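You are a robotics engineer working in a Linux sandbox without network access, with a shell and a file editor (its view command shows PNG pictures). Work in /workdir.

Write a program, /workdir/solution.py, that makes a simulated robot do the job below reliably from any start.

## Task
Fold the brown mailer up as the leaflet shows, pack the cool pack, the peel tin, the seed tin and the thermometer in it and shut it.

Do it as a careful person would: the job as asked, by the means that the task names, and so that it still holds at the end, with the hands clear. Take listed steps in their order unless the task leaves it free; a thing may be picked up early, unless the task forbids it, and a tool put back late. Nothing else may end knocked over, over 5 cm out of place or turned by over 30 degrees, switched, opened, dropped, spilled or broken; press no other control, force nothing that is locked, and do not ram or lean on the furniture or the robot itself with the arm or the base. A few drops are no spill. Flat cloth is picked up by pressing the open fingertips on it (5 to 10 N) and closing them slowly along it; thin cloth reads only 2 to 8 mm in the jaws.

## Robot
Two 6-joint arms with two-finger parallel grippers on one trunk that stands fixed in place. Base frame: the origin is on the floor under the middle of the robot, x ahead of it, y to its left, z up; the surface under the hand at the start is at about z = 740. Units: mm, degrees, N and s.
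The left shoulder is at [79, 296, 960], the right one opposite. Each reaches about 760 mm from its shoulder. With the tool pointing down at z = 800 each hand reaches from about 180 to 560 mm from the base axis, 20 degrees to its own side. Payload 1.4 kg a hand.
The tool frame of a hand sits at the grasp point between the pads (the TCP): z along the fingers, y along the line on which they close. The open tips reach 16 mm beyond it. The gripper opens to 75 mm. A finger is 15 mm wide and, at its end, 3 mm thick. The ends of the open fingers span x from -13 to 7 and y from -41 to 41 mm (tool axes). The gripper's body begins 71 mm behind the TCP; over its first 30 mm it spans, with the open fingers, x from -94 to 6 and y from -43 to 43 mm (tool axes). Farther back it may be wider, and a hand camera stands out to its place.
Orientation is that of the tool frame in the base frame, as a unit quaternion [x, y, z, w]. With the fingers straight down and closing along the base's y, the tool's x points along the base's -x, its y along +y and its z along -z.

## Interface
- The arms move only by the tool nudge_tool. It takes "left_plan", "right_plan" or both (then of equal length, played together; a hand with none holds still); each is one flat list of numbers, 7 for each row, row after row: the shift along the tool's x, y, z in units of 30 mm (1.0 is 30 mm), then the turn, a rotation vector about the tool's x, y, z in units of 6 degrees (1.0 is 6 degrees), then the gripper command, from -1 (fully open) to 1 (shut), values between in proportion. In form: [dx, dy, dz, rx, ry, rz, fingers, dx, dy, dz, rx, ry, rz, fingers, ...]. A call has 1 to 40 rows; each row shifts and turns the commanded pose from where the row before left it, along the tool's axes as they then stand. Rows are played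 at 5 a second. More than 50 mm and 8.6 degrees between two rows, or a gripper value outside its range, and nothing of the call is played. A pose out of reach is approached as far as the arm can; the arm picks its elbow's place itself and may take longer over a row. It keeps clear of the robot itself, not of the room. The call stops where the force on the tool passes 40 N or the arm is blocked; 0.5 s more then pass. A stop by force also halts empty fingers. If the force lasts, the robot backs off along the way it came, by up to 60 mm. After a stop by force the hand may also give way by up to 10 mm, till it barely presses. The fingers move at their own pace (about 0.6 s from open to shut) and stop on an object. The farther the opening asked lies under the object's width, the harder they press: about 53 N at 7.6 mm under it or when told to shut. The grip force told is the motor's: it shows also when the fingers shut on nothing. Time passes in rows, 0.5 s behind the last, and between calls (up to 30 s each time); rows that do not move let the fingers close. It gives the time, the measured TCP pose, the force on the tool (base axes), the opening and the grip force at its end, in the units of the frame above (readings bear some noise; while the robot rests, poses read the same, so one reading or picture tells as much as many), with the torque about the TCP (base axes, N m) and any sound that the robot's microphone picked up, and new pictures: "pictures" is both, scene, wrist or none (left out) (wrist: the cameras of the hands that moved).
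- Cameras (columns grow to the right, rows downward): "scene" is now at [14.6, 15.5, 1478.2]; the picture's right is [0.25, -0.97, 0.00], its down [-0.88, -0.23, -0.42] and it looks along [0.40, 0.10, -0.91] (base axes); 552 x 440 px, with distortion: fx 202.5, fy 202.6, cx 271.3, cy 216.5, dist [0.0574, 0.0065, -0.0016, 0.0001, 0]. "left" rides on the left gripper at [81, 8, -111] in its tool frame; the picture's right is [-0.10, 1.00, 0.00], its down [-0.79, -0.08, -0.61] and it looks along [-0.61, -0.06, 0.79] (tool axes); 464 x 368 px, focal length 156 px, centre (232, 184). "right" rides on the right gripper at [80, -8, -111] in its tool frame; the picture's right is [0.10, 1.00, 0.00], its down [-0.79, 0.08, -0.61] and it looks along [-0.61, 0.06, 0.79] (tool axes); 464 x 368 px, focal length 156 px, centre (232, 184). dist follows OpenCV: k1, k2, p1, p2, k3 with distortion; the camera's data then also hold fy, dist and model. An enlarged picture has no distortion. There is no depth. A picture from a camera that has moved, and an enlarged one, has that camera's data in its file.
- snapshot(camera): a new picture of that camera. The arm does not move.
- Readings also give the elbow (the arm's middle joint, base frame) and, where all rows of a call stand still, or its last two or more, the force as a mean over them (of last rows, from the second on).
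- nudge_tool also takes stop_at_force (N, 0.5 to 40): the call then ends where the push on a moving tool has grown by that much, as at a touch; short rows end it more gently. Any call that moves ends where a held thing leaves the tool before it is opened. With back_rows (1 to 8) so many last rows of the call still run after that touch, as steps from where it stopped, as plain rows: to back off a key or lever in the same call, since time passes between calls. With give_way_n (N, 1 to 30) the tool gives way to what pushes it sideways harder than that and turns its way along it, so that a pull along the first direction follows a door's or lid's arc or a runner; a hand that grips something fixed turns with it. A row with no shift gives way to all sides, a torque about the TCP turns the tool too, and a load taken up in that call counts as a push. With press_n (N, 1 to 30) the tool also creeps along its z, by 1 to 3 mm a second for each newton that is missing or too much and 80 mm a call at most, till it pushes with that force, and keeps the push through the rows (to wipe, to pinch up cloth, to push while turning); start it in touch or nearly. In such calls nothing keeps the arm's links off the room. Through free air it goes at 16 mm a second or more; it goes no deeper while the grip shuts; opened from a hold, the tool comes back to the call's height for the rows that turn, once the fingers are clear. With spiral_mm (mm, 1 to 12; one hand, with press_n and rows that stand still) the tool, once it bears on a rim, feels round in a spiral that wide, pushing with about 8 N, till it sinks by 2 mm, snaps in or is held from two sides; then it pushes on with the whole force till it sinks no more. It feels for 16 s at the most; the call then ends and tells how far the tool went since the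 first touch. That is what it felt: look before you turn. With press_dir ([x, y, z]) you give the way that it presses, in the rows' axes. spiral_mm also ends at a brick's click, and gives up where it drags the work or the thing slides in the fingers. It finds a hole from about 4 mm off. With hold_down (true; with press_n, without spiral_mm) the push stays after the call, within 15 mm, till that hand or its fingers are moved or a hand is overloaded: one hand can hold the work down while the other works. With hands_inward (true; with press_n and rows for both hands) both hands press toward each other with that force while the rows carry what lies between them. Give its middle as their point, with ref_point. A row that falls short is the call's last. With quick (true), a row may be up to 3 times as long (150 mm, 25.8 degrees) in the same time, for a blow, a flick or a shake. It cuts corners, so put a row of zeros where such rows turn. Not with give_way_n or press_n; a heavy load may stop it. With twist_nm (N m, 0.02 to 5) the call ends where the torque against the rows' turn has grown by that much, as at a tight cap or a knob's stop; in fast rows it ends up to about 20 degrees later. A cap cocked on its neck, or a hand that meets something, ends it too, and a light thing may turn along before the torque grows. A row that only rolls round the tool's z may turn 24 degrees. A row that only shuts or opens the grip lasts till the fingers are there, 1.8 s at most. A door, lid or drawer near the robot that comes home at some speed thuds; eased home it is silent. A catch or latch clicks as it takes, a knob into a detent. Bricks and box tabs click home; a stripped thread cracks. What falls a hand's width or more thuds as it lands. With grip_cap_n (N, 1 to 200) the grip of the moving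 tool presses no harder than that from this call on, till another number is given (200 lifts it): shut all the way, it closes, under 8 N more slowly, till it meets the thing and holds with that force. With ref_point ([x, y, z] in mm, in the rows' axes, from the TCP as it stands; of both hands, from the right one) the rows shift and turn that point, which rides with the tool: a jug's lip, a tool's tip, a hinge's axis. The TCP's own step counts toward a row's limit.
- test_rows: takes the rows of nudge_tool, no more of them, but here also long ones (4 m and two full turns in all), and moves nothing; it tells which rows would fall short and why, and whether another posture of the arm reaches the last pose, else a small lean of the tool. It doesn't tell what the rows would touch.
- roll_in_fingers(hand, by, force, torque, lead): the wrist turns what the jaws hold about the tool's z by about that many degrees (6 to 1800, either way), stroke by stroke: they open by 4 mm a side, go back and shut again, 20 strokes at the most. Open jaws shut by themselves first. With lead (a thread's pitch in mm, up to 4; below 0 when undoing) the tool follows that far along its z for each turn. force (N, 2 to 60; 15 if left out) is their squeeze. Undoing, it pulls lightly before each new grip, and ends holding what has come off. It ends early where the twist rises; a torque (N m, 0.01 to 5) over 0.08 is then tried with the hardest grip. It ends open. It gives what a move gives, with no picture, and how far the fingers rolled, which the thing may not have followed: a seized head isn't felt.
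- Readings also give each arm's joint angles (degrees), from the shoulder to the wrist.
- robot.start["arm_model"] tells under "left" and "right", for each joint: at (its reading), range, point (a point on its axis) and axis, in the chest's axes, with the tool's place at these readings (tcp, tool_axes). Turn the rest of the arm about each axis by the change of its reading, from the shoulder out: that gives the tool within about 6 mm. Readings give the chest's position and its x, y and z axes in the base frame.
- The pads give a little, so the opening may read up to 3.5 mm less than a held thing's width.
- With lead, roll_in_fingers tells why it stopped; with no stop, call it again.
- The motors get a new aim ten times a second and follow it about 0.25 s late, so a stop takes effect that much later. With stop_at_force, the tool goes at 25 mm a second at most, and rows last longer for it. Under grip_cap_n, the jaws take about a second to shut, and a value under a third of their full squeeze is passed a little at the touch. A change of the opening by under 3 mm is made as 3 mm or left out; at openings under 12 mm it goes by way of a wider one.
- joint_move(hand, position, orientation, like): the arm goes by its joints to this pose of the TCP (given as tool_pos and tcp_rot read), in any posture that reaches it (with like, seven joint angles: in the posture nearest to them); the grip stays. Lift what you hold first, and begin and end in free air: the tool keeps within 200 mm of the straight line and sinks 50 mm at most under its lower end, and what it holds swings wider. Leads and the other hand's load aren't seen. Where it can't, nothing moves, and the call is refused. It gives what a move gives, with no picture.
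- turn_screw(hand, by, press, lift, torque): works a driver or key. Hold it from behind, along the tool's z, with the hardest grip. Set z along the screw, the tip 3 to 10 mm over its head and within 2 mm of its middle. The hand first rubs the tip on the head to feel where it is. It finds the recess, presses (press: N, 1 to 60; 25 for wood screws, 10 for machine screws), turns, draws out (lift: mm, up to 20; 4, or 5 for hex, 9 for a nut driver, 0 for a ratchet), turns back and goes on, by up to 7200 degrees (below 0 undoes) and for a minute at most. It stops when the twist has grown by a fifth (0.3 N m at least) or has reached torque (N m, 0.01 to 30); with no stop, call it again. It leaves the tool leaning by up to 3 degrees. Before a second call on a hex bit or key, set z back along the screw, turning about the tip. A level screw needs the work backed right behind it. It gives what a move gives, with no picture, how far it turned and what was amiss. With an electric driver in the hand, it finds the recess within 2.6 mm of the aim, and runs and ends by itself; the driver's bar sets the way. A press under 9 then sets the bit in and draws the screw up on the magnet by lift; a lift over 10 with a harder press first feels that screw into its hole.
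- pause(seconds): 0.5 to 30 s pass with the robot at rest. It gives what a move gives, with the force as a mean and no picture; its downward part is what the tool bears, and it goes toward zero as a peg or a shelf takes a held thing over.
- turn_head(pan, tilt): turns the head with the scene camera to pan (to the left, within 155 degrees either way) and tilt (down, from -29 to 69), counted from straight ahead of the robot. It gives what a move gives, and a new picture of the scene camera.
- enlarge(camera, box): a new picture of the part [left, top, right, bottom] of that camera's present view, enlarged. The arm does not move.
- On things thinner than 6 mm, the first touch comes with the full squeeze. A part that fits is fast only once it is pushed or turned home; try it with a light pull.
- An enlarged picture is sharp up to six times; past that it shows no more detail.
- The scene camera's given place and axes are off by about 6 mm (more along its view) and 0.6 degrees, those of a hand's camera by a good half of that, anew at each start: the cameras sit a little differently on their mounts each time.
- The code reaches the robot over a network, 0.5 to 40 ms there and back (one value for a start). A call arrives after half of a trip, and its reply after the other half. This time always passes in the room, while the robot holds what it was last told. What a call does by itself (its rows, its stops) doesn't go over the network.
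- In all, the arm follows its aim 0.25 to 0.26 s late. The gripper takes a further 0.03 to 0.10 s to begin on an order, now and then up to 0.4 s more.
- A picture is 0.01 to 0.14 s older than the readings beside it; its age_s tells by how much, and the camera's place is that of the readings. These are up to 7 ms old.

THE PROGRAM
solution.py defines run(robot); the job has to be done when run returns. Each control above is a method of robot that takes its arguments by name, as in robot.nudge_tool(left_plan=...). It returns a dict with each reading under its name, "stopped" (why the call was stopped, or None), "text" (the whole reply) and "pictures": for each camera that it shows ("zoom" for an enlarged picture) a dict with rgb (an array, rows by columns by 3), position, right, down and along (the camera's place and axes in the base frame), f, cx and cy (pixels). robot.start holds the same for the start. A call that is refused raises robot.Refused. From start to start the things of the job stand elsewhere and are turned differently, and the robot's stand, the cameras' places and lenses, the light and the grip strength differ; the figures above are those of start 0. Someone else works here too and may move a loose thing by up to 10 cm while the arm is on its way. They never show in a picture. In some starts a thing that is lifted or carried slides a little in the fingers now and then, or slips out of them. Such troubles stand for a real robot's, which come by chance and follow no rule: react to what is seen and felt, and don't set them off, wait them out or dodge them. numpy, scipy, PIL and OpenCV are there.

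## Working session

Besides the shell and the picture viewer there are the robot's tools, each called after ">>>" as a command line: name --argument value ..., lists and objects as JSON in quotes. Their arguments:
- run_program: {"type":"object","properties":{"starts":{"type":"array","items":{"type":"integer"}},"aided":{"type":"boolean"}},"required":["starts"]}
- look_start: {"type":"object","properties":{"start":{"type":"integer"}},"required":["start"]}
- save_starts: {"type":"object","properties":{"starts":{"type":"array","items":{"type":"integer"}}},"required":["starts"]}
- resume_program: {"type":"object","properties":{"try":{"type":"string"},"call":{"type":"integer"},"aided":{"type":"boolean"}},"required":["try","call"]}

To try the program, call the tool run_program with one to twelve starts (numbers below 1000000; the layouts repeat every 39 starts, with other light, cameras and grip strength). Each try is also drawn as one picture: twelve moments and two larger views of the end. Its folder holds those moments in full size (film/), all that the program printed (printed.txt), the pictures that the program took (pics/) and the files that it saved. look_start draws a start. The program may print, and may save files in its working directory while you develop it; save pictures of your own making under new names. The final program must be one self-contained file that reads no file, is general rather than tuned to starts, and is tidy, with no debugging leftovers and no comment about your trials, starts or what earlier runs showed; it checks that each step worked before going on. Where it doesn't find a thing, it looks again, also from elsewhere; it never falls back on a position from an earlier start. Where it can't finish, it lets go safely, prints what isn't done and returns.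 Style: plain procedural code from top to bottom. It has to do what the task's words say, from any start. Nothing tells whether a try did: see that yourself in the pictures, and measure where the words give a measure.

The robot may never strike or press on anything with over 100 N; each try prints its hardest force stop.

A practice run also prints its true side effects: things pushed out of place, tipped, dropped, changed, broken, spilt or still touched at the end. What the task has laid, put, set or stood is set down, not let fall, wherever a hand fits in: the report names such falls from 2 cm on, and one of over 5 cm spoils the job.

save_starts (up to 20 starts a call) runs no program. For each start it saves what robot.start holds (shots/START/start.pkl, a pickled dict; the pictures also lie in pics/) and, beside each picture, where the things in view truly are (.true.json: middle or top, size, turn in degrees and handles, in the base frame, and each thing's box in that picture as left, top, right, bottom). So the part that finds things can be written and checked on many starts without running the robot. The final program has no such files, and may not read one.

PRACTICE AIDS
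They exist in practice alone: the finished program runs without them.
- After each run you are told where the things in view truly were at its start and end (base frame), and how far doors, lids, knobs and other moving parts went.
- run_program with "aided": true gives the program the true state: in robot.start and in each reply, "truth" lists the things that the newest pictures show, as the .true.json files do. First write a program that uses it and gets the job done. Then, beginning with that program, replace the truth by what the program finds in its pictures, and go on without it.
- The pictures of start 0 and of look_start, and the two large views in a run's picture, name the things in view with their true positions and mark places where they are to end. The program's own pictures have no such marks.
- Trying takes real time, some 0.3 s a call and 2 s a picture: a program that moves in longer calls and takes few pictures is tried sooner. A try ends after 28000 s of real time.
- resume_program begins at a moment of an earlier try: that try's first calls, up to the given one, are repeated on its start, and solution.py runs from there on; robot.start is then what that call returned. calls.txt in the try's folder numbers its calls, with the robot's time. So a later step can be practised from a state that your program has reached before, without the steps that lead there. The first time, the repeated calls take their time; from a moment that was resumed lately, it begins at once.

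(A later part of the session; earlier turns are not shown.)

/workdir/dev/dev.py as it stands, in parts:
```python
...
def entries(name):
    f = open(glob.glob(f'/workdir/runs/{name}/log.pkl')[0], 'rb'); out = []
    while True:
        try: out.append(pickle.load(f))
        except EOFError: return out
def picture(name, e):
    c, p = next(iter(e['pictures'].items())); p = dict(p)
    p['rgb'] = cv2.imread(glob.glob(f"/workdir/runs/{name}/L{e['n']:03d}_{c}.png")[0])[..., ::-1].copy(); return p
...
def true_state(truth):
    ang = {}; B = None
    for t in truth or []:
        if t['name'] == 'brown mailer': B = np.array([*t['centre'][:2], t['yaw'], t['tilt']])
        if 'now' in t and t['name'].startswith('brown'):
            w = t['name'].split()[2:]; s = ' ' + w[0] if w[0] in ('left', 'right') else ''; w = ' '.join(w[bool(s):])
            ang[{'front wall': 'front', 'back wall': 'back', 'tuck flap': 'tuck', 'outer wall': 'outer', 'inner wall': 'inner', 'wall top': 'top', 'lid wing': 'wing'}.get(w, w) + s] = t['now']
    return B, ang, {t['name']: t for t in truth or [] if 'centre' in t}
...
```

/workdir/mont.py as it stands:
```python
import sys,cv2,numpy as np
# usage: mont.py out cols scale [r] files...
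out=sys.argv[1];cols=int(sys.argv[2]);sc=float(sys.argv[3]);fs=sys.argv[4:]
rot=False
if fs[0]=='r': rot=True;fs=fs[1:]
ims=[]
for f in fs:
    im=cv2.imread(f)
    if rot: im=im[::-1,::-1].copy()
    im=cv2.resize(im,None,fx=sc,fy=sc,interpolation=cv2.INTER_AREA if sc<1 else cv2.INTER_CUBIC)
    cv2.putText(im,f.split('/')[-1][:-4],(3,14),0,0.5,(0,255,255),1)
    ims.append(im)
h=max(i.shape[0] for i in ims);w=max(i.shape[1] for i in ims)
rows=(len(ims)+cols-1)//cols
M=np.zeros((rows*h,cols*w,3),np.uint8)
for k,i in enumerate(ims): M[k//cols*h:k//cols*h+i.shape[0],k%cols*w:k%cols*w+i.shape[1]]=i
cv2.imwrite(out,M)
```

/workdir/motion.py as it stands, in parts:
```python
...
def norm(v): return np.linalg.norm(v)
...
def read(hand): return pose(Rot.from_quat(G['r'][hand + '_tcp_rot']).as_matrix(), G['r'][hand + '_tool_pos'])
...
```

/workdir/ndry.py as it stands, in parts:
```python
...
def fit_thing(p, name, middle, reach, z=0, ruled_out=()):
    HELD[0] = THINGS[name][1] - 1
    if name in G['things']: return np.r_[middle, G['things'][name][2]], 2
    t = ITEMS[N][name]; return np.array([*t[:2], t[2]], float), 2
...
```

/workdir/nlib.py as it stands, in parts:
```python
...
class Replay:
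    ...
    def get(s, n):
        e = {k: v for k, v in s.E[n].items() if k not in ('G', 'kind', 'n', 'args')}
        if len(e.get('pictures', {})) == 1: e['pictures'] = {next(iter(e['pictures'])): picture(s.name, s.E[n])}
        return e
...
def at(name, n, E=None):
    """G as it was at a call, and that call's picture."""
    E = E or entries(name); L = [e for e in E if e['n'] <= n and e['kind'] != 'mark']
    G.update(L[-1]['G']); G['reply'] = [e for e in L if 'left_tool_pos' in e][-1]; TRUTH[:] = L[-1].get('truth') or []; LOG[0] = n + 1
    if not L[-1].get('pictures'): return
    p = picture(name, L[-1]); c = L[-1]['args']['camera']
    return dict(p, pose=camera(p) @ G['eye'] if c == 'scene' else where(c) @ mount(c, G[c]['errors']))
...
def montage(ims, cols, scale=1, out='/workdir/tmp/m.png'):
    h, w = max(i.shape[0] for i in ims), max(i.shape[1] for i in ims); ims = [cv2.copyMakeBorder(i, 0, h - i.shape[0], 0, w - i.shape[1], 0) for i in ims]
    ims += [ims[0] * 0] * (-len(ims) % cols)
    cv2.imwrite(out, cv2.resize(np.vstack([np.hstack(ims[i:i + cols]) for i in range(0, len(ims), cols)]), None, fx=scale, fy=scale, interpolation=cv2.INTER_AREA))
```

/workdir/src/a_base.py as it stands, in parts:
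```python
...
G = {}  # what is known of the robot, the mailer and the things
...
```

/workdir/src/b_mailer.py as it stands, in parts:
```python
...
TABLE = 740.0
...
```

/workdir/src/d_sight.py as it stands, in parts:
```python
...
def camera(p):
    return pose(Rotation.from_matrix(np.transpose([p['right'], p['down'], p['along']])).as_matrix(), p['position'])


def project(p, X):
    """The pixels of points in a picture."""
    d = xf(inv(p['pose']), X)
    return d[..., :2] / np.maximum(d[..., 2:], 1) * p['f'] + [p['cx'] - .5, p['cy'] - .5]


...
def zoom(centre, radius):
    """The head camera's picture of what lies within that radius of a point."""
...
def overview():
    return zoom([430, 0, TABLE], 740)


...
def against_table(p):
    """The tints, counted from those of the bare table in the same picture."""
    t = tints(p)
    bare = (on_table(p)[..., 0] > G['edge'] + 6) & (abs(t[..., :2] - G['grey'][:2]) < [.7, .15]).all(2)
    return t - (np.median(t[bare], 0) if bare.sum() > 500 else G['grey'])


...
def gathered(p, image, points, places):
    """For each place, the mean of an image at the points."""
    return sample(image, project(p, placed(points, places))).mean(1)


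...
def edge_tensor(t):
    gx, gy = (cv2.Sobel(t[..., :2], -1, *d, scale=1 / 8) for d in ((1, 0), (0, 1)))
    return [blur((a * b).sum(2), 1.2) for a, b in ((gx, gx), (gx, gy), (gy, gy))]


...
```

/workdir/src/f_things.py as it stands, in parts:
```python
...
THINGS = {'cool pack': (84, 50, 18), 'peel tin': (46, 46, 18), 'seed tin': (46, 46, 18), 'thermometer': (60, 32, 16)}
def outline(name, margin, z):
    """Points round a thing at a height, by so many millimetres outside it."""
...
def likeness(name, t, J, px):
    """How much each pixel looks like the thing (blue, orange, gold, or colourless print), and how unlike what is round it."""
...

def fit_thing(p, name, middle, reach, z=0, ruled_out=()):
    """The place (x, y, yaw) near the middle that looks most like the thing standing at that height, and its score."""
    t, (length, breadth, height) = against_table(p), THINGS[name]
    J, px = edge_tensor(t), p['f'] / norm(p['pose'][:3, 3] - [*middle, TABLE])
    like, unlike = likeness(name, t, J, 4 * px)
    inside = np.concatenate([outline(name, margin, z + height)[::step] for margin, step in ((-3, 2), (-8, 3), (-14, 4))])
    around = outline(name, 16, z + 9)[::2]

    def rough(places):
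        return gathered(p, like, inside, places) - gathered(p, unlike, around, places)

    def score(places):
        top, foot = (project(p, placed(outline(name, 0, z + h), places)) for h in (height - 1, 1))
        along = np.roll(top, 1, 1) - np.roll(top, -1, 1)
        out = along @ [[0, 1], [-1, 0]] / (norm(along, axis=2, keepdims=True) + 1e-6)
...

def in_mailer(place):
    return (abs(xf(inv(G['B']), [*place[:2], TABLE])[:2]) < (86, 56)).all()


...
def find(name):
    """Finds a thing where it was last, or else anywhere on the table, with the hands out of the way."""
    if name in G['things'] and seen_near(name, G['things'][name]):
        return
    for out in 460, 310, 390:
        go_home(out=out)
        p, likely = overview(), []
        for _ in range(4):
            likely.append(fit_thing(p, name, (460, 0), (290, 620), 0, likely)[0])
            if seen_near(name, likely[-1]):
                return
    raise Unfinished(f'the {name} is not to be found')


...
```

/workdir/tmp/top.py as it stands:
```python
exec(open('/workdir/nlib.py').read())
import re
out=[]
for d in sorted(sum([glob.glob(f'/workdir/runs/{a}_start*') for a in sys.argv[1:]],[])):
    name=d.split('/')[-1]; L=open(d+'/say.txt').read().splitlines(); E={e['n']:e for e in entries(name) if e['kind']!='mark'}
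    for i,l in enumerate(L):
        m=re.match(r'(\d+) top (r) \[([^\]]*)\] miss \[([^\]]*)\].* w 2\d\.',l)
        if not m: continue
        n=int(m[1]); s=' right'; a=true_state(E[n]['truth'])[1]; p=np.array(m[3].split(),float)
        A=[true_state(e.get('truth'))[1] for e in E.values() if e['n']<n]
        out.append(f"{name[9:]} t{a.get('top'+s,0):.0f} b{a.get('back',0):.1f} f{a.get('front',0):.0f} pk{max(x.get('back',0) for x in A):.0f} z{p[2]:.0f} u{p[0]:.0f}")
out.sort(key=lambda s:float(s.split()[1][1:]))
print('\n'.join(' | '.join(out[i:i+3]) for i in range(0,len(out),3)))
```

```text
start 137: the program ran to its end; ended at 1011 s after 575 calls; force stops 0; side effects: none; picture: runs/124_start137/film.png
truly, at the start (base frame, mm): brown mailer middle [356.0, 3.0, 741.0], turned 16.0 degrees; cool pack middle [250.0, 310.0, 749.0], turned 170.0 degrees; brown mailer inside top [355.0, 6.0, 743.0], turned 16.0 degrees; peel tin middle [576.0, 310.0, 749.0], turned 18.0 degrees; seed tin middle [506.0, -219.0, 749.0], turned 147.0 degrees; thermometer middle [245.0, -253.0, 748.0], turned 177.0 degrees; brown mailer lid middle [311.0, 166.0, 741.0], turned to -0.0 degrees (shut 90.0, open 0.0); brown mailer back wall middle [333.0, 85.0, 741.0], turned to -0.0 degrees (shut 90.0, open 0.0); brown mailer left lid wing middle [211.0, 139.0, 741.0], turned to 0.0 degrees (shut 90.0, open 0.0); brown mailer left back ear middle [223.0, 53.0, 741.0], turned to 0.0 degrees (shut 90.0, open 0.0); brown mailer right lid wing middle [410.0, 194.0, 741.0], turned to 0.0 degrees (shut 90.0, open 0.0); brown mailer tuck flap middle [289.0, 243.0, 741.0], turned to -0.0 degrees (shut 90.0, open 0.0); brown mailer right back ear middle [444.0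, 115.0, 741.0], turned to 0.0 degrees (shut 90.0, open 0.0); brown mailer left front ear middle [268.0, -109.0, 741.0], turned to -0.0 degrees (shut 90.0, open 0.0); brown mailer left outer wall middle [238.0, -30.0, 741.0], turned to -0.0 degrees (shut 90.0, open 0.0); brown mailer left wall top middle [207.0, -39.0, 741.0], turned to -0.0 degrees (shut 90.0, open 0.0)
truly, at the end (base frame, mm): brown mailer middle [408.0, 12.0, 741.0], turned -88.0 degrees; brown mailer left wall top middle [405.0, 102.0, 799.0], turned to 92.8 degrees (shut 90.0, open 0.0); brown mailer left front ear middle [373.0, 101.0, 770.0], turned to 89.5 degrees (shut 90.0, open 0.0); brown mailer left outer wall middle [405.0, 105.0, 771.0], turned to 89.5 degrees (shut 90.0, open 0.0); brown mailer left inner wall middle [405.0, 98.0, 771.0], turned to 86.5 degrees (shut 90.0, open 0.0); brown mailer left lid wing middle [406.0, 93.0, 776.0], turned to 93.7 degrees (shut 90.0, open 0.0); brown mailer right wall top middle [411.0, -78.0, 799.0], turned to 92.0 degrees (shut 90.0, open 0.0); brown mailer right front ear middle [379.0, -79.0, 770.0], turned to 89.5 degrees (shut 90.0, open 0.0); brown mailer right outer wall middle [411.0, -82.0, 771.0], turned to 89.5 degrees (shut 90.0, open 0.0); brown mailer right inner wall middle [411.0, -74.0, 771.0], turned to 87.3 degrees (shut 90.0, open 0.0); brown mailer right lid wing middle [411.0, -68.0, 776.0], turned to 95.5 degrees (shut 90.0, open 0.0); brown mailer front wall middle [351.0, 10.0, 770.0], turned to 89.1 degrees (shut 90.0, open 0.0); brown mailer tuck flap middle [354.0, 10.0, 769.0], turned to 88.5 degrees (shut 90.0, open 0.0); brown mailer lid middle [408.0, 12.0, 797.0], turned to 91.1 degrees (shut 90.0, open 0.0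); brown mailer back wall middle [464.0, 14.0, 771.0], turned to 91.3 degrees (shut 90.0, open 0.0)
truly, parts that move: brown mailer lid turns from 90 (shut) to 0 (open) degrees: -0 at the start, -49.3 to 91.1 on the way, 91.1 at the end; brown mailer back wall turns from 90 (shut) to 0 (open) degrees: -0 at the start, -0.1 to 148.5 on the way, 91.3 at the end; brown mailer left lid wing turns from 90 (shut) to 0 (open) degrees: 0 at the start, 0 to 158.9 on the way, 93.7 at the end; brown mailer left back ear turns from 90 (shut) to 0 (open) degrees: 0 at the start, -29 to 143.5 on the way, 89.5 at the end; brown mailer right lid wing turns from 90 (shut) to 0 (open) degrees: 0 at the start, -7.5 to 161.4 on the way, 95.5 at the end; brown mailer tuck flap turns from 90 (shut) to 0 (open) degrees: -0 at the start, -0 to 126.4 on the way, 88.5 at the end; brown mailer right back ear turns from 90 (shut) to 0 (open) degrees: 0 at the start, -29 to 140.8 on the way, 89.5 at the end; brown mailer left front ear turns from 90 (shut) to 0 (open) degrees: -0 at the start, -39.4 to 149.6 on the way, 89.5 at the end
65 FAILED moving the peel tin aside the thing is no longer there
72 AGAIN moving the peel tin aside
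351 STOPPED stopped in row 7 (right hand): the held thing left the tool; the commanded pose 
352 STOPPED stopped in row 4 (right hand): the held thing left the tool; the commanded pose 
396 STOPPED stopped in row 8 (left hand): the held thing left the tool; the commanded pose i
The mailer is folded, packed and shut.

start 140: the program ran to its end; ended at 1022 s after 588 calls; force stops 0; side effects: none; picture: runs/124_start140/film.png
truly, at the start (base frame, mm): brown mailer middle [303.0, -31.0, 741.0], turned -142.0 degrees; cool pack middle [293.0, 180.0, 749.0], turned -122.0 degrees; brown mailer inside top [306.0, -34.0, 743.0], turned -142.0 degrees; peel tin middle [359.0, 291.0, 749.0], turned 53.0 degrees; seed tin middle [426.0, -335.0, 749.0], turned -100.0 degrees; thermometer middle [231.0, -273.0, 748.0], turned 95.0 degrees; brown mailer lid middle [408.0, -164.0, 741.0], turned to -0.0 degrees (shut 90.0, open 0.0); brown mailer back wall middle [356.0, -98.0, 741.0], turned to -0.0 degrees (shut 90.0, open 0.0); brown mailer right lid wing middle [328.0, -229.0, 741.0], turned to 0.0 degrees (shut 90.0, open 0.0); brown mailer right back ear middle [265.0, -168.0, 741.0], turned to 0.0 degrees (shut 90.0, open 0.0); brown mailer tuck flap middle [458.0, -227.0, 741.0], turned to -0.0 degrees (shut 90.0, open 0.0); brown mailer left lid wing middle [490.0, -101.0, 741.0], turned to 0.0 degrees (shut 90.0, open 0.0); brown mailer front wall middle [250.0, 36.0, 741.0], turned to 0.0 degrees (shut 90.0, open 0.0); brown mailer left back ear middle [445.0, -26.0, 741.0], turned to 0.0 degrees (shut 90.0, open 0.0); brown mailer right outer wall middle [207.0, -107.0, 741.0], turned to -0.0 degrees (shut 90.0, open 0.0); brown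 mailer left front ear middle [341.0, 106.0, 741.0], turned to -0.0 degrees (shut 90.0, open 0.0)
truly, at the end (base frame, mm): brown mailer middle [407.0, 12.0, 741.0], turned -95.0 degrees; brown mailer left wall top middle [414.0, 101.0, 799.0], turned to 92.7 degrees (shut 90.0, open 0.0); brown mailer left front ear middle [382.0, 104.0, 770.0], turned to 89.5 degrees (shut 90.0, open 0.0); brown mailer left outer wall middle [414.0, 105.0, 771.0], turned to 89.5 degrees (shut 90.0, open 0.0); brown mailer right wall top middle [399.0, -78.0, 799.0], turned to 91.9 degrees (shut 90.0, open 0.0); brown mailer left inner wall middle [414.0, 98.0, 771.0], turned to 86.6 degrees (shut 90.0, open 0.0); brown mailer left lid wing middle [414.0, 91.0, 776.0], turned to 95.6 degrees (shut 90.0, open 0.0); brown mailer right front ear middle [368.0, -76.0, 770.0], turned to 89.5 degrees (shut 90.0, open 0.0); brown mailer right outer wall middle [399.0, -82.0, 771.0], turned to 89.5 degrees (shut 90.0, open 0.0); brown mailer right inner wall middle [400.0, -75.0, 771.0], turned to 87.4 degrees (shut 90.0, open 0.0); brown mailer right lid wing middle [401.0, -68.0, 776.0], turned to 95.2 degrees (shut 90.0, open 0.0); brown mailer front wall middle [350.0, 16.0, 770.0], turned to 89.1 degrees (shut 90.0, open 0.0); brown mailer tuck flap middle [353.0, 16.0, 769.0], turned to 88.5 degrees (shut 90.0, open 0.0); brown mailer lid middle [407.0, 12.0, 797.0], turned to 91.1 degrees (shut 90.0, open 0.0); brown mailer back wall middle [462.0, 7.0, 771.0], turned to 91.3 degrees (shut 90.0, open 0.0)
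truly, parts that move: brown mailer lid turns from 90 (shut) to 0 (open) degrees: -0 at the start, -53.3 to 91.1 on the way, 91.1 at the end; brown mailer back wall turns from 90 (shut) to 0 (open) degrees: -0 at the start, -0.1 to 152.1 on the way, 91.3 at the end; brown mailer right lid wing turns from 90 (shut) to 0 (open) degrees: 0 at the start, 0 to 163.9 on the way, 95.2 at the end; brown mailer right back ear turns from 90 (shut) to 0 (open) degrees: 0 at the start, -43.2 to 143.1 on the way, 89.5 at the end; brown mailer tuck flap turns from 90 (shut) to 0 (open) degrees: -0 at the start, -0 to 131.5 on the way, 88.5 at the end; brown mailer left lid wing turns from 90 (shut) to 0 (open) degrees: 0 at the start, -7.6 to 161.4 on the way, 95.6 at the end; brown mailer front wall turns from 90 (shut) to 0 (open) degrees: 0 at the start, 0 to 147.3 on the way, 89.1 at the end; brown mailer left back ear turns from 90 (shut) to 0 (open) degrees: 0 at the start, -43.2 to 142 on the way, 89.5 at the end
155 AGAIN sliding the blank into place
349 STOPPED stopped in row 4 (right hand): the held thing left the tool; the commanded pose 
351 STOPPED stopped in row 8 (right hand): the held thing left the tool; the commanded pose 
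352 STOPPED stopped in row 2 (right hand): the held thing left the tool; the commanded pose 
353 STOPPED stopped in row 2 (right hand): the held thing left the tool; the commanded pose 
354 STOPPED stopped in row 2 (right hand): the held thing left the tool; the commanded pose 
398 STOPPED stopped in row 8 (left hand): the held thing left the tool; the commanded pose i
419 FAILED packing the cool pack the thing is no longer there
426 AGAIN packing the cool pack
The mailer is folded, packed and shut.
```

```bash
cd /workdir && cut -c1-200 runs/124_start88/say.txt | tail -42; ls runs/124_start88/*.png | head -50; sed -n '/MARK folding the right side/,/MARK lifting the left/p' runs/124_start87/say.txt | cut -c1-180; python3 tmp/top.py 124
```

```text
6 look [457. 129. -84.] err [ 0.6 -3.   0.7] tilt 0 
6 MARK finding out where the hands are t=6
18 TILTED right 2
20 TILTED right 6
31 look [457. 129. -84.] err [ 1.  -3.   0.7] tilt 0 
32 calibrated 8 4 cost 54 eye [-0.9  7.6  0.6] [ 0.  -0.3  0. ] [-0.8 -0.7  0.9  1.1 -0.6  0.6] [-0.3 -0.1  0.2  0.8 -1.  -1.4]
36 look [449. 134. -84.] err [-7.1  2.2  0.6] tilt 0 
36 MARK finding the things t=50
41 cool pack [609. 454.  40.   0.] true [624.0, 457.0, 749.0] 40.0 0
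46 peel tin score 0.70
47 peel tin score 0.46
48 peel tin score 0.49
49 peel tin score 0.29
54 peel tin score 0.55
55 peel tin score 0.65
56 peel tin score 0.47
57 peel tin score 0.50
62 peel tin score 0.66
63 peel tin score 0.65
64 peel tin score 0.46
65 peel tin score 0.37
runs/124_start88/L000_left.png
runs/124_start88/L000_right.png
runs/124_start88/L000_scene.png
runs/124_start88/L004_scene.png
runs/124_start88/L005_zoom.png
runs/124_start88/L006_zoom.png
runs/124_start88/L008_left.png
runs/124_start88/L010_left.png
runs/124_start88/L011_zoom.png
runs/124_start88/L013_left.png
runs/124_start88/L014_zoom.png
runs/124_start88/L016_left.png
runs/124_start88/L020_right.png
runs/124_start88/L022_right.png
runs/124_start88/L023_zoom.png
runs/124_start88/L025_right.png
runs/124_start88/L026_zoom.png
runs/124_start88/L028_right.png
runs/124_start88/L031_zoom.png
runs/124_start88/L032_zoom.png
runs/124_start88/L036_zoom.png
runs/124_start88/L040_zoom.png
runs/124_start88/L041_zoom.png
runs/124_start88/L045_zoom.png
runs/124_start88/L046_zoom.png
runs/124_start88/L047_zoom.png
runs/124_start88/L048_zoom.png
runs/124_start88/L049_zoom.png
runs/124_start88/L053_zoom.png
runs/124_start88/L054_zoom.png
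runs/124_start88/L055_zoom.png
runs/124_start88/L056_zoom.png
runs/124_start88/L057_zoom.png
runs/124_start88/L061_zoom.png
runs/124_start88/L062_zoom.png
runs/124_start88/L063_zoom.png
runs/124_start88/L064_zoom.png
runs/124_start88/L065_zoom.png
runs/124_start88/film.png
297 MARK folding the right side wall t=509
311 top r [ 74.6 -14.9  48.7] miss [ 0.3 -0.9 -5.1] F [ 0.8 -3.   5.7] w 26.0 ff 1.2
316 STOPPED stopped in row 4 (right hand): the held thing left the tool; the commanded pose 
317 240 r [ 76.4 -13.4  30.6] miss [1.2 0.6 0.2] F [ 3.  -3.8  1.1] w 18.9 ff 1.4
318 STOPPED stopped in row 7 (right hand): the held thing left the tool; the commanded pose 
319 STOPPED stopped in row 1 (right hand): the held thing left the tool; the commanded pose 
320 STOPPED stopped in row 1 (right hand): the held thing left the tool; the commanded pose 
321 STOPPED stopped in row 2 (right hand): the held thing left the tool; the commanded pose 
322 STOPPED stopped in row 2 (right hand): the held thing left the tool; the commanded pose 
323 shut r [ 84.9 -13.5  36.2] miss [-0.1  0.5  0.2] F [-2.   2.4 -3.2] w 13.0 ff 0.8
325 cap r [ 85.8 -13.4  36.4] miss [0.8 0.6 0.4] F [-3.   4.7  0.2] w 8.4 ff 40.1
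326 STOPPED stopped in row 14 (right hand): the force on the tool passed its limit at 41 N (
326 heard click, click
326 FAILED folding the right side wall stopped in row 14 (right hand): the force on the tool passed its limit at 41 N (the readings are from after the stop); the commanded pose is 
334 look [394.   2. -91.] err [-5.8  2.8  1.2] tilt 0 front:88 back:89 lid:-31 oR:88/90 tR:10/81 iR:8/98
334 AGAIN folding the right side wall
341 240 r [ 77.7 -16.2  28.5] miss [ 2.5 -2.2 -1.8] F [-2.9  3.6 -2.4] w 18.9 ff 0.0
342 STOPPED stopped in row 8 (right hand): the held thing left the tool; the commanded pose 
343 shut r [ 85.9 -15.6  36. ] miss [ 0.9 -1.6 -0. ] F [-0.8  4.  -1.2] w 10.5 ff 0.6
345 cap r [ 85.7 -15.8  35.8] miss [ 0.7 -1.8 -0.2] F [-0.9  1.4 -0.6] w 9.0 ff 25.3
346 seat r [ 88.2 -15.1  16.9] miss [ 3.2 -1.1 -4.1] F [ 0.6 -1.8 23.1] w 9.3 ff 21.7
350 press r [ 90.2 -19.   59.5] miss [ 2.  -5.  -2.5] F [ 1.6 -1.9 25.1] w 0.0 ff 45.5
358 look [395.   1. -91.] err [-5.4  2.4  1.2] tilt 0 front:89 back:89 lid:-31 oR:90/90 tR:85/90 iR:94/89
358 MARK lifting the left inner wall t=628
137 t81 b82.6 f86 pk148 z50 u75 | 133 t82 b83.2 f87 pk151 z51 u75 | 98 t84 b83.3 f87 pk149 z49 u75
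60 t85 b83.4 f88 pk150 z49 u74 | 105 t87 b83.7 f87 pk152 z51 u74 | 140 t91 b84.3 f86 pk152 z50 u75
78 t91 b84.2 f89 pk152 z50 u75 | 101 t92 b84.5 f85 pk152 z50 u75 | 87 t92 b84.4 f88 pk152 z49 u75
92 t92 b84.2 f87 pk153 z50 u76 | 117 t94 b84.9 f85 pk152 z49 u75
```

```bash
cd /workdir && python3 mont.py tmp/m.png 2 1 runs/124_start88/L045_zoom.png runs/124_start88/L041_zoom.png runs/124_start88/L046_zoom.png runs/124_start88/L055_zoom.png && sed -n 1,75p src/d_sight.py
```

```text
# ---------------------------------------------------------------- pictures

def camera(p):
    return pose(Rotation.from_matrix(np.transpose([p['right'], p['down'], p['along']])).as_matrix(), p['position'])


def project(p, X):
    """The pixels of points in a picture."""
    d = xf(inv(p['pose']), X)
    return d[..., :2] / np.maximum(d[..., 2:], 1) * p['f'] + [p['cx'] - .5, p['cy'] - .5]


def on_table(p):
    """The point of the table's plane that each pixel shows."""
    rows, cols = np.indices(p['rgb'].shape[:2]) + .5
    d = np.dstack([(cols - p['cx']) / p['f'], (rows - p['cy']) / p['f'], np.ones_like(cols)]) @ p['pose'][:3, :3].T
    return p['pose'][:3, 3] + d * (TABLE - p['pose'][2, 3]) / np.minimum(d[..., 2:], -.01)


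def zoom(centre, radius):
    """The head camera's picture of what lies within that radius of a point."""
    head = G['head']
    size = head['size']
    half = size * np.clip(head['f'] * radius / xf(inv(head['pose']), centre)[2] / size[0], 1 / 12, .49)
    middle = np.clip(project(head, centre), half, size - half)
    p = call('enlarge', camera='scene', box=[*(middle - half), *(middle + half)])['pictures']['zoom']
    return dict(p, pose=camera(p) @ G['eye'])


def overview():
    return zoom([430, 0, TABLE], 740)


def hand_view(hand):
    p = call('snapshot', camera=hand)['pictures'][hand]
    return dict(p, pose=where(hand) @ mount(hand, G[hand]['errors']))


def blur(image, px):
    return cv2.GaussianBlur(np.float32(image), (0, 0), px)


def sample(image, q):
    return map_coordinates(image, [q[..., 1], q[..., 0]], order=1)


def grid(*ranges):
    return np.stack(np.meshgrid(*ranges, indexing='ij'), -1).reshape(-1, len(ranges))


def tints(p):
    """Brightness, red against blue and green against both, as logarithms."""
    r, g, b = np.log(blur(p['rgb'], .7) + 4).transpose(2, 0, 1)
    return np.dstack([(r + g + b) / 3, r - b, g - (r + b) / 2])


def arms_in(p):
    """The pixels in which an arm or the robot's stand may be."""
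    mask = np.uint8(on_table(p)[..., 0] < 200)
    for hand in SIDE:
        T, P, _ = forward(hand, inverse(hand, reading(hand))[0])
        fingers, rod = xf(T, [[0, -25, -10], [0, 25, -10]]), xf(T, [[0, 0, -118], [85, 0, -114]])
        for a, b, r in (P[2], P[3], 55), (P[3], P[4], 60), (P[5], xf(T, [-44, 0, -70]), 64), (*fingers, 30), (*rod, 22):
            for c in np.linspace(a, b, 8):
                cv2.circle(mask, project(p, c).astype(int), int(r * p['f'] / max(xf(inv(p['pose']), c)[2], 60)), 1, -1)
    return mask > 0


def against_table(p):
    """The tints, counted from those of the bare table in the same picture."""
    t = tints(p)
    bare = (on_table(p)[..., 0] > G['edge'] + 6) & (abs(t[..., :2] - G['grey'][:2]) < [.7, .15]).all(2)
    return t - (np.median(t[bare], 0) if bare.sum() > 500 else G['grey'])
```

View /workdir/tmp/m.png

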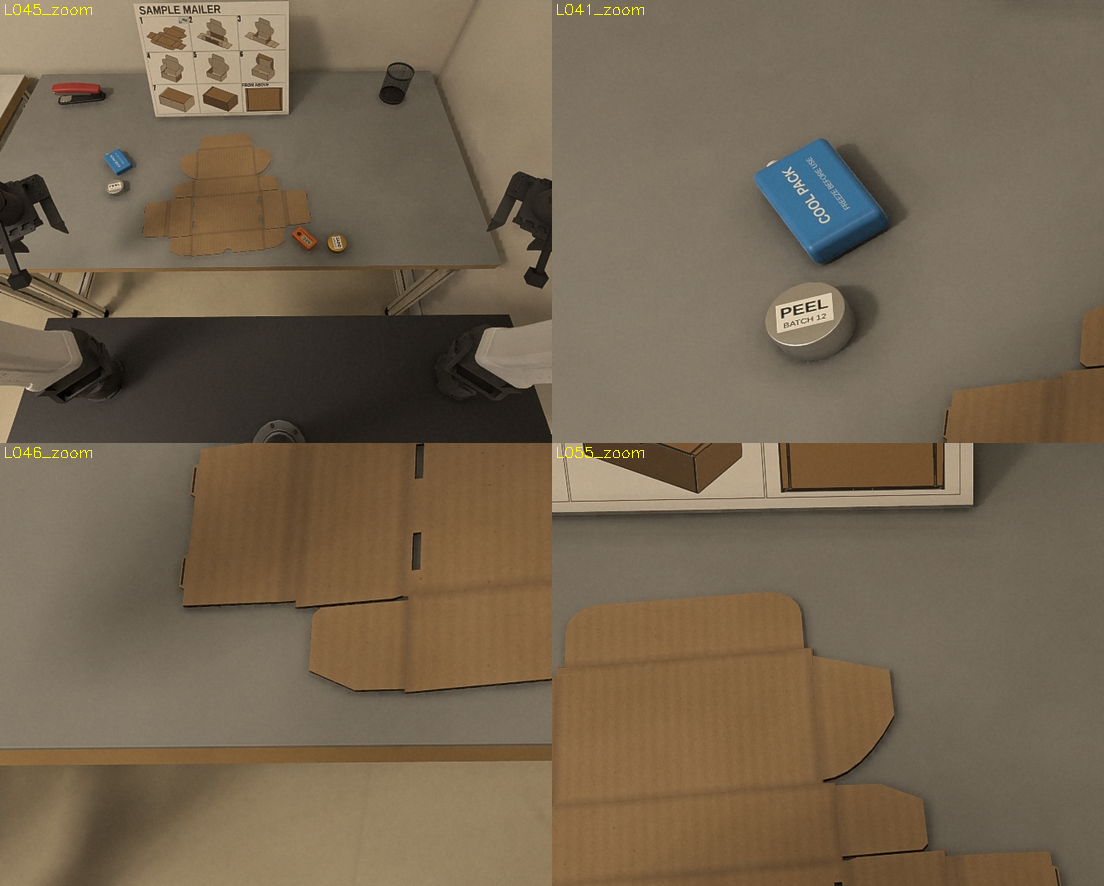

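```bash
cd /workdir && cat nlib.py && cat > tmp/t.py <<'EOF'
exec(open('/workdir/nlib.py').read())
name='124_start88'
E={e['n']:e for e in entries(name) if e['kind']!='mark'}
for n in 45, 41:
    e=E[n]; G.update(e['G']); G['reply']=[x for k,x in E.items() if k<=n and 'left_tool_pos' in x][-1]
    p=picture(name,e); p['pose']=camera(p)@G['eye']
    t=against_table(p); q=project(p,[520,439,758]).astype(int)
    print(n,q, fit_thing(p,'peel tin',(520,439),30))
    np.set_printoptions(precision=2)
    s=1 if n==45 else 6
    for k in range(2): print(t[q[1]-7*s:q[1]+8*s:2*s,q[0]-8*s:q[0]+9*s:2*s,k])
EOF
python3 tmp/t.py
```

```text
import glob
for f in sorted(glob.glob('/workdir/src/*.py')) + ['/workdir/dev/dev.py']: exec(compile(open(f).read(), f, 'exec'))
exec(open('/workdir/top.py').read().split("if __name__")[0])
DRY = True
class Replay:
    """Serves the logged replies in order."""
    def __init__(s, name):
        s.name = name; s.E = {e['n']: e for e in entries(name) if e['kind'] != 'mark'}; s.start = s.get(min(s.E)); s.n = min(s.E)
    def get(s, n):
        e = {k: v for k, v in s.E[n].items() if k not in ('G', 'kind', 'n', 'args')}
        if len(e.get('pictures', {})) == 1: e['pictures'] = {next(iter(e['pictures'])): picture(s.name, s.E[n])}
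        return e
    def __getattr__(s, a):
        def f(**k):
            s.n += 1
            while s.E[s.n]['kind'] != a: s.n += 1
            return s.get(s.n)
        return f
def at(name, n, E=None):
    """G as it was at a call, and that call's picture."""
    E = E or entries(name); L = [e for e in E if e['n'] <= n and e['kind'] != 'mark']
    G.update(L[-1]['G']); G['reply'] = [e for e in L if 'left_tool_pos' in e][-1]; TRUTH[:] = L[-1].get('truth') or []; LOG[0] = n + 1
    if not L[-1].get('pictures'): return
    p = picture(name, L[-1]); c = L[-1]['args']['camera']
    return dict(p, pose=camera(p) @ G['eye'] if c == 'scene' else where(c) @ mount(c, G[c]['errors']))
def draw(p, B, folds, im=None, col=(0, 255, 0)):
    im = p['rgb'][..., ::-1].copy() if im is None else im
    for T, loop in zip(frames(folds).values(), LOOPS): cv2.polylines(im, [np.int32(project(p, xf(B @ T, loop)) * 16)], True, col, 1, cv2.LINE_AA, 4)
    return im
def montage(ims, cols, scale=1, out='/workdir/tmp/m.png'):
    h, w = max(i.shape[0] for i in ims), max(i.shape[1] for i in ims); ims = [cv2.copyMakeBorder(i, 0, h - i.shape[0], 0, w - i.shape[1], 0) for i in ims]
    ims += [ims[0] * 0] * (-len(ims) % cols)
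    cv2.imwrite(out, cv2.resize(np.vstack([np.hstack(ims[i:i + cols]) for i in range(0, len(ims), cols)]), None, fx=scale, fy=scale, interpolation=cv2.INTER_AREA))
45 [114 186] (array([521.6, 434. ,   0. ]), np.float64(1.0754942461409096))
[[ 0.   -0.   -0.02 -0.03 -0.05 -0.06 -0.09 -0.19 -0.19]
 [ 0.01 -0.    0.02  0.05  0.06  0.08  0.15  0.09 -0.26]
 [ 0.    0.06  0.16  0.24  0.32  0.39  0.44  0.42  0.02]
 [ 0.01  0.34  0.32  0.11  0.3   0.15  0.36  0.43  0.06]
 [ 0.03  0.35  0.44  0.44  0.48  0.49  0.45  0.43 -0.05]
 [ 0.06  0.34  0.45  0.37  0.33  0.23  0.15  0.12 -0.41]
 [-0.02  0.17  0.2   0.16  0.15  0.18  0.13 -0.32 -0.51]
 [-0.07 -0.09  0.08  0.11  0.02 -0.22 -0.44 -0.48 -0.43]]
[[-0.03 -0.03 -0.02 -0.01  0.01  0.01  0.   -0.   -0.04]
 [-0.03 -0.01  0.01  0.03  0.05  0.04  0.02  0.    0.03]
 [-0.01  0.01  0.01  0.   -0.02 -0.04 -0.04 -0.04  0.01]
 [ 0.   -0.03 -0.02  0.02 -0.03  0.02 -0.02 -0.04  0.  ]
 [ 0.02 -0.02 -0.04 -0.05 -0.05 -0.04 -0.03 -0.04  0.01]
 [ 0.01 -0.02 -0.04 -0.02 -0.01  0.01  0.03  0.    0.05]
 [-0.01 -0.02  0.    0.02  0.02 -0.01 -0.03  0.04  0.01]
 [-0.02 -0.01 -0.04 -0.04 -0.02  0.01  0.03  0.01 -0.01]]
41 [254 315] (array([521.9, 440.1,   0. ]), np.float64(1.5934972245864554))
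[[ 0.03  0.03 -0.   -0.02 -0.08 -0.11 -0.11 -0.11 -0.1 ]
 [ 0.04  0.04  0.01 -0.07  0.11  0.11 -0.04 -0.31 -0.27]
 [ 0.04  0.01  0.12  0.11  0.14  0.58  0.58 -0.04 -0.54]
 [ 0.04  0.14 -0.51 -0.69 -0.3   0.33  0.56  0.13 -0.76]
 [-0.01  0.17  0.58  0.51  0.37  0.56  0.14 -0.35 -0.71]
 [-0.05  0.21  0.13  0.14  0.15  0.16 -0.15 -0.34 -0.88]
 [-0.03 -0.13 -0.15  0.5   0.01 -0.24 -0.28 -0.54 -0.22]
 [ 0.01 -0.05 -0.19 -0.35 -0.34 -0.42 -0.41 -0.19 -0.11]]
[[-0.01 -0.02 -0.03 -0.04 -0.05 -0.03 -0.02 -0.02 -0.02]
 [-0.   -0.01 -0.01  0.02  0.07  0.06  0.03 -0.01 -0.  ]
 [-0.   -0.01  0.07  0.07  0.07 -0.03 -0.03  0.06  0.02]
 [-0.01  0.06  0.15  0.11  0.07 -0.01 -0.01  0.05 -0.02]
 [-0.01  0.05 -0.01 -0.03 -0.01 -0.03  0.06  0.05  0.01]
 [-0.01  0.03  0.07  0.06  0.05  0.05  0.04  0.01  0.03]
 [-0.01 -0.01 -0.01 -0.13 -0.03 -0.   -0.   -0.01 -0.02]
 [-0.01 -0.01 -0.02 -0.01 -0.01 -0.02 -0.05 -0.03 -0.02]]
```

```bash
cd /workdir && cat > tmp/t.py <<'EOF'
exec(open('/workdir/nlib.py').read())
name='124_start88'; E=entries(name)
np.set_printoptions(precision=2)
for n in 45, 53, 61:
    p=at(name,n,E); likely=[]
    for i in range(6):
        pl,s=fit_thing(p,'peel tin',(460,0),(290,620),0,likely); likely.append(pl); print(n,pl.round(),'%.2f'%s)
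    t=against_table(p); J=edge_tensor(t); px=p['f']/norm(p['pose'][:3,3]-[460,0,TABLE]); like,unlike=likeness('peel tin',t,J,4*px)
    inside = np.concatenate([outline('peel tin', margin, 18)[::step] for margin, step in ((-3, 2), (-8, 3), (-14, 4))]); around = outline('peel tin', 16, 9)[::2]
    P=np.array([[521.6,434,0],[520,438,0]]+likely)
    print(px, gathered(p,like,inside,P), gathered(p,unlike,around,P))
p=at(name,45,E); t=against_table(p); J=edge_tensor(t); like,unlike=likeness('peel tin',t,J,4*px)
montage([np.uint8(np.clip(x*127+128,0,255))[100:300,80:380] for x in (like,unlike)],1,3)
EOF
python3 tmp/t.py; sed -n '/^def edge_tensor/,/^def evidence/p' src/d_sight.py
```

```text
45 [349. 282.   0.] 0.72
45 [655. 429.   0.] 0.50
45 [658. 500.   0.] 0.48
45 [ 715. -416.    0.] 0.31
45 [ 685. -328.    0.] 0.30
45 [680.  59.   0.] 0.63
0.37949434170107504 [0.85 0.85 0.3  0.34 0.26 0.17 0.18 0.27] [0.71 0.77 0.1  0.17 0.13 0.   0.   0.1 ]
53 [528. -20.   0.] 0.70
53 [677.  57.   0.] 0.66
53 [652. 426.   0.] 0.53
53 [658. 500.   0.] 0.47
53 [ 207. -565.    0.] 0.37
53 [ 512. -129.    0.] 0.31
0.37949434170107504 [-0.01 -0.1   0.29  0.28  0.36  0.27  0.19  0.18] [1.21 1.36 0.12 0.1  0.18 0.13 0.01 0.  ]
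61 [680.  59.   0.] 0.70
61 [528. -20.   0.] 0.70
61 [660. 434.   0.] 0.50
61 [ 632. -470.    0.] 0.32
61 [ 684. -348.    0.] 0.32
61 [658. 500.   0.] 0.46
0.37949434170107504 [0.85 0.85 0.31 0.28 0.35 0.18 0.17 0.26] [0.71 0.84 0.1  0.11 0.16 0.   0.   0.13]
def edge_tensor(t):
    gx, gy = (cv2.Sobel(t[..., :2], -1, *d, scale=1 / 8) for d in ((1, 0), (0, 1)))
    return [blur((a * b).sum(2), 1.2) for a, b in ((gx, gx), (gx, gy), (gy, gy))]


# ---------------------------------------------------------------- finding the mailer and the angles of its creases

LOOPS = [np.array([(u, v, CARD / 2) for u, v in panel[3]]) for panel in PANELS.values()]
EDGE_AT = np.c_[EDGE, np.full(len(EDGE), CARD / 2), np.ones(len(EDGE))]
EDGE_ALONG = np.c_[-EDGE_OUT[:, 1], EDGE_OUT[:, 0], np.zeros((len(EDGE), 2))]


def card_points(folds, step=18):
    """Points spread over the card as it is folded."""
    P = grid(np.arange(-207, 208, step), np.arange(-108, 271, step), [CARD / 2])
    return np.concatenate([xf(F, P[panel_at(P[:, :2]) == i + 1]) for i, F in enumerate(frames(folds).values())])


def evidence(p):
```

View /workdir/tmp/m.png

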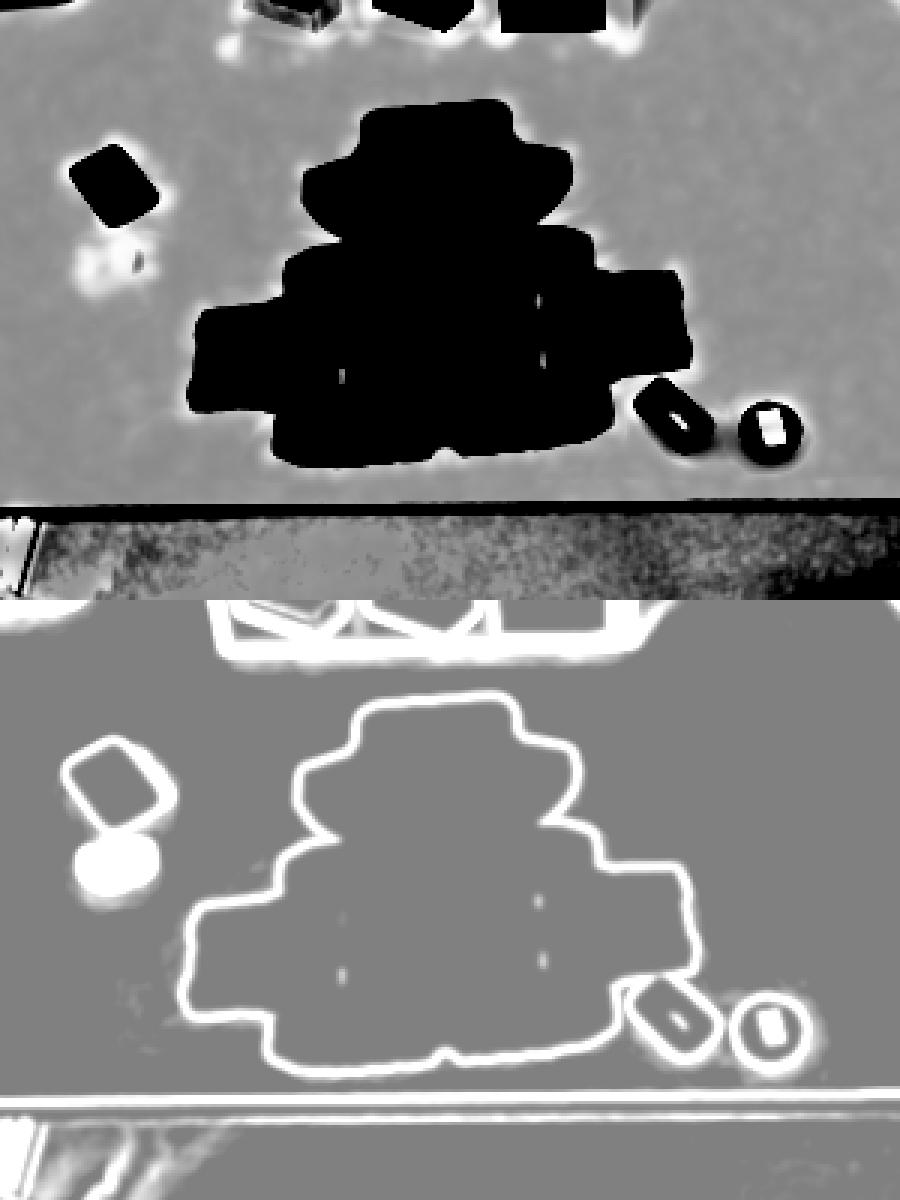

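```bash
cd /workdir && cat > tmp/t.py <<'EOF'
exec(open('/workdir/nlib.py').read())
import inspect
from multiprocessing import Pool
src=open('/workdir/src/f_things.py').read(); body=src[src.index('def fit_thing'):src.index('def in_mailer')]
FITS={}
for k,m in (('16','16'),('9','max(16, 9 / px)'),('11','max(16, 11 / px)')):
    exec(body.replace('def fit_thing','def ft').replace('outline(name, 16, z + 9)','outline(name, %s, z + 9)'%m)); FITS[k]=ft
def one(d):
    name=d.split('/')[-1]; E=entries(name)
    ov=[e['n'] for e in E if e['kind']=='enlarge' and e['args']['box'][2]-e['args']['box'][0]>330 and e['G'].get('rounds')]
    if not ov: return
    p=at(name,ov[0],E); T=true_state(TRUTH)[2]; out=[]
    for thing in THINGS:
        if thing not in T: continue
        for k,f in FITS.items():
            a,s=f(p,thing,(460,0),(290,620)); ok=norm(a[:2]-T[thing]['centre'][:2])<35
            b,s2=f(p,thing,(460,0),(290,620),0,[np.array(T[thing]['centre'][:2])-[7,0]]) if ok else (a,s)
            out.append((name,thing,k,ok,s-s2))
    return out
R=[r for o in Pool(6).map(one, sorted(sum([glob.glob(f'/workdir/runs/{a}_start*') for a in (111,113,117,118,124)],[]))) if o for r in o]
for thing in THINGS:
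    for k in FITS:
        X=[r for r in R if r[1]==thing and r[2]==k]; m=sorted(r[4] for r in X)
        print(thing,k,len(X),'miss',[r[0] for r in X if not r[3]],'lowest',np.round(m[:6],2).tolist(),'median %.2f'%np.median(m))
EOF
nproc; time python3 tmp/t.py
```

```text
2
cool pack 16 60 miss [] lowest [1.0199999809265137, 1.0399999618530273, 1.0399999618530273, 1.0700000524520874, 1.0800000429153442, 1.090000033378601] median 1.22
cool pack 9 60 miss [] lowest [0.949999988079071, 1.0399999618530273, 1.0399999618530273, 1.0499999523162842, 1.059999942779541, 1.0700000524520874] median 1.21
cool pack 11 60 miss [] lowest [0.8999999761581421, 0.8999999761581421, 0.9900000095367432, 1.0199999809265137, 1.0299999713897705, 1.0299999713897705] median 1.17
peel tin 16 60 miss ['118_start88', '124_start88'] lowest [0.0, 0.0, 0.14, 0.14, 0.21, 0.24] median 0.60
peel tin 9 60 miss [] lowest [0.25, 0.28, 0.28, 0.31, 0.33, 0.33] median 0.79
peel tin 11 60 miss [] lowest [0.23, 0.24, 0.27, 0.31, 0.32, 0.33] median 0.56
seed tin 16 60 miss ['118_start95'] lowest [0.0, 0.46000000834465027, 0.49000000953674316, 0.5, 0.5099999904632568, 0.5299999713897705] median 0.72
seed tin 9 60 miss ['118_start95'] lowest [0.0, 0.4000000059604645, 0.4399999976158142, 0.4699999988079071, 0.4699999988079071, 0.5] median 0.70
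seed tin 11 60 miss ['118_start95'] lowest [0.0, 0.4399999976158142, 0.4399999976158142, 0.44999998807907104, 0.49000000953674316, 0.49000000953674316] median 0.69
thermometer 16 60 miss [] lowest [0.36000001430511475, 0.4699999988079071, 0.5099999904632568, 0.5199999809265137, 0.5699999928474426, 0.5799999833106995] median 1.13
thermometer 9 60 miss [] lowest [0.27000001072883606, 0.3100000023841858, 0.4300000071525574, 0.46000000834465027, 0.5, 0.5099999904632568] median 1.16
thermometer 11 60 miss [] lowest [0.25, 0.25999999046325684, 0.3100000023841858, 0.44999998807907104, 0.44999998807907104, 0.46000000834465027] median 1.14
real	4m4.871s
user	6m14.654s
sys	1m42.489s
```

```bash
cd /workdir && python3 - <<'EOF'
def sub(f, a, b):
    s = open(f).read(); assert s.count(a) == 1, (f, a, s.count(a)); open(f, 'w').write(s.replace(a, b))
sub('src/f_things.py', "around = outline(name, 16, z + 9)[::2]", "around = outline(name, max(16, 9 / px), z + 9)[::2]")
sub('src/f_things.py', """        p, likely = overview(), []
        for _ in range(4):
            likely.append(fit_thing(p, name, (460, 0), (290, 620), 0, likely)[0])
""", """        likely = []
        for y, reach in (0, 620), (0, 620), (420, 200), (-420, 200), (0, 220):
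            likely.append(fit_thing(zoom([430, y, TABLE], reach + 120), name, (460, y), (290, reach), 0, likely)[0])
""")
EOF
cat > tmp/t.py <<'EOF'
exec(open('/workdir/nlib.py').read())
for name,a,b in ('124_start87',315,327),('118_start87',335,340),('124_start140',349,359),('124_start78',302,308):
    print(name)
    for e in entries(name):
        if a<=e['n']<=b and e['kind']=='nudge_tool':
            k=e['args']; r=np.reshape(k['right_plan'],(-1,7))
            print(' ',e['n'],'t%.1f'%e['time'],len(r),'w asked',((1-r[[0,-1],6])*37.5).round(1),k.get('grip_cap_n'),'left' if 'left_plan' in k else '','->',e['right_grip_width'],e['right_finger_force'],e['right_contact_force'],e['left_contact_force'],(e['stopped'] or '')[:18],e.get('heard') or '')
EOF
python3 tmp/t.py
```

```text
124_start87
  315 t552.6 13 w asked [57.3 33.8] None  -> 32.5 1.8 [-3.9, -2.9, 4.5] [-2.9, 2.1, 17.3]  
  316 t554.0 4 w asked [30. 19.] None  -> 18.9 1.6 [-3.3, -3.5, 1.2] [-1.8, 1.0, 6.3] stopped in row 4 ( 
  317 t555.2 3 w asked [19. 19.] None left -> 18.9 1.4 [-3.8, -3.0, 1.1] [-5.3, 2.5, 19.1]  
  318 t557.2 8 w asked [17.4  9.6] None  -> 13.3 1.3 [1.9, 2.0, 0.1] [-1.4, 2.7, 6.9] stopped in row 7 ( 
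  319 t558.2 5 w asked [9.6 9.6] None left -> 11.5 10.7 [0.8, -0.4, 0.6] [-1.1, 1.1, 3.6] stopped in row 1 ( 
  320 t559.2 5 w asked [9.6 9.6] None left -> 11.8 11.0 [0.6, 0.1, 0.9] [0.7, 0.4, 2.9] stopped in row 1 ( 
  321 t560.6 5 w asked [9.6 9.6] None left -> 11.2 7.4 [3.4, 4.1, 0.9] [-0.7, 0.0, 2.1] stopped in row 2 ( 
  322 t561.6 4 w asked [9.6 9.6] None left -> 13.3 1.6 [1.6, 0.4, 0.9] [-3.3, 3.7, 2.4] stopped in row 2 ( 
  323 t563.5 4 w asked [9.6 9.6] None left -> 13.0 0.8 [2.4, 2.0, -3.2] [-2.3, 3.5, 17.1]  
  324 t564.6 3 w asked [0. 0.] None  -> 8.4 40.1 [4.6, 3.8, -0.2] [-2.1, 3.1, 17.6]  
  325 t565.9 4 w asked [0. 0.] 16  -> 8.4 40.1 [4.7, 2.9, 0.2] [-2.1, 2.6, 17.2]  
  326 t569.2 17 w asked [0. 0.] None  -> 9.3 15.0 [0.1, -0.2, -0.5] [-2.7, 2.3, 7.0] stopped in row 14  click, click
  327 t570.4 3 w asked [40. 40.] 200  -> 40.3 0.0 [-3.7, -2.8, 0.7] [-1.9, 1.1, 7.0]  
118_start87
  335 t610.6 4 w asked [30. 19.] None  -> 16.7 2.0 [1.2, 0.9, -4.0] [-3.0, 4.5, 23.8]  
  336 t613.3 8 w asked [17.4  9.6] None  -> 10.8 0.1 [5.4, 0.9, -0.5] [-2.8, 5.4, 23.4]  
  337 t619.2 3 w asked [0. 0.] None  -> 8.7 15.2 [1.8, 1.4, -0.8] [-2.4, 4.1, 23.0]  
  338 t620.5 4 w asked [0. 0.] 23  -> 8.4 40.4 [4.3, 3.6, 0.2] [-2.9, 3.8, 22.2]  
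  339 t623.6 17 w asked [0. 0.] None  -> 8.4 40.0 [-2.8, -1.4, 17.2] [-1.3, 3.2, 8.4] stopped in row 13  Traceback (most recent call last):
  File "/workdir/tmp/t.py", line 6, in <module>
    k=e['args']; r=np.reshape(k['right_plan'],(-1,7))
                              ~^^^^^^^^^^^^^^
KeyError: 'right_plan'
```

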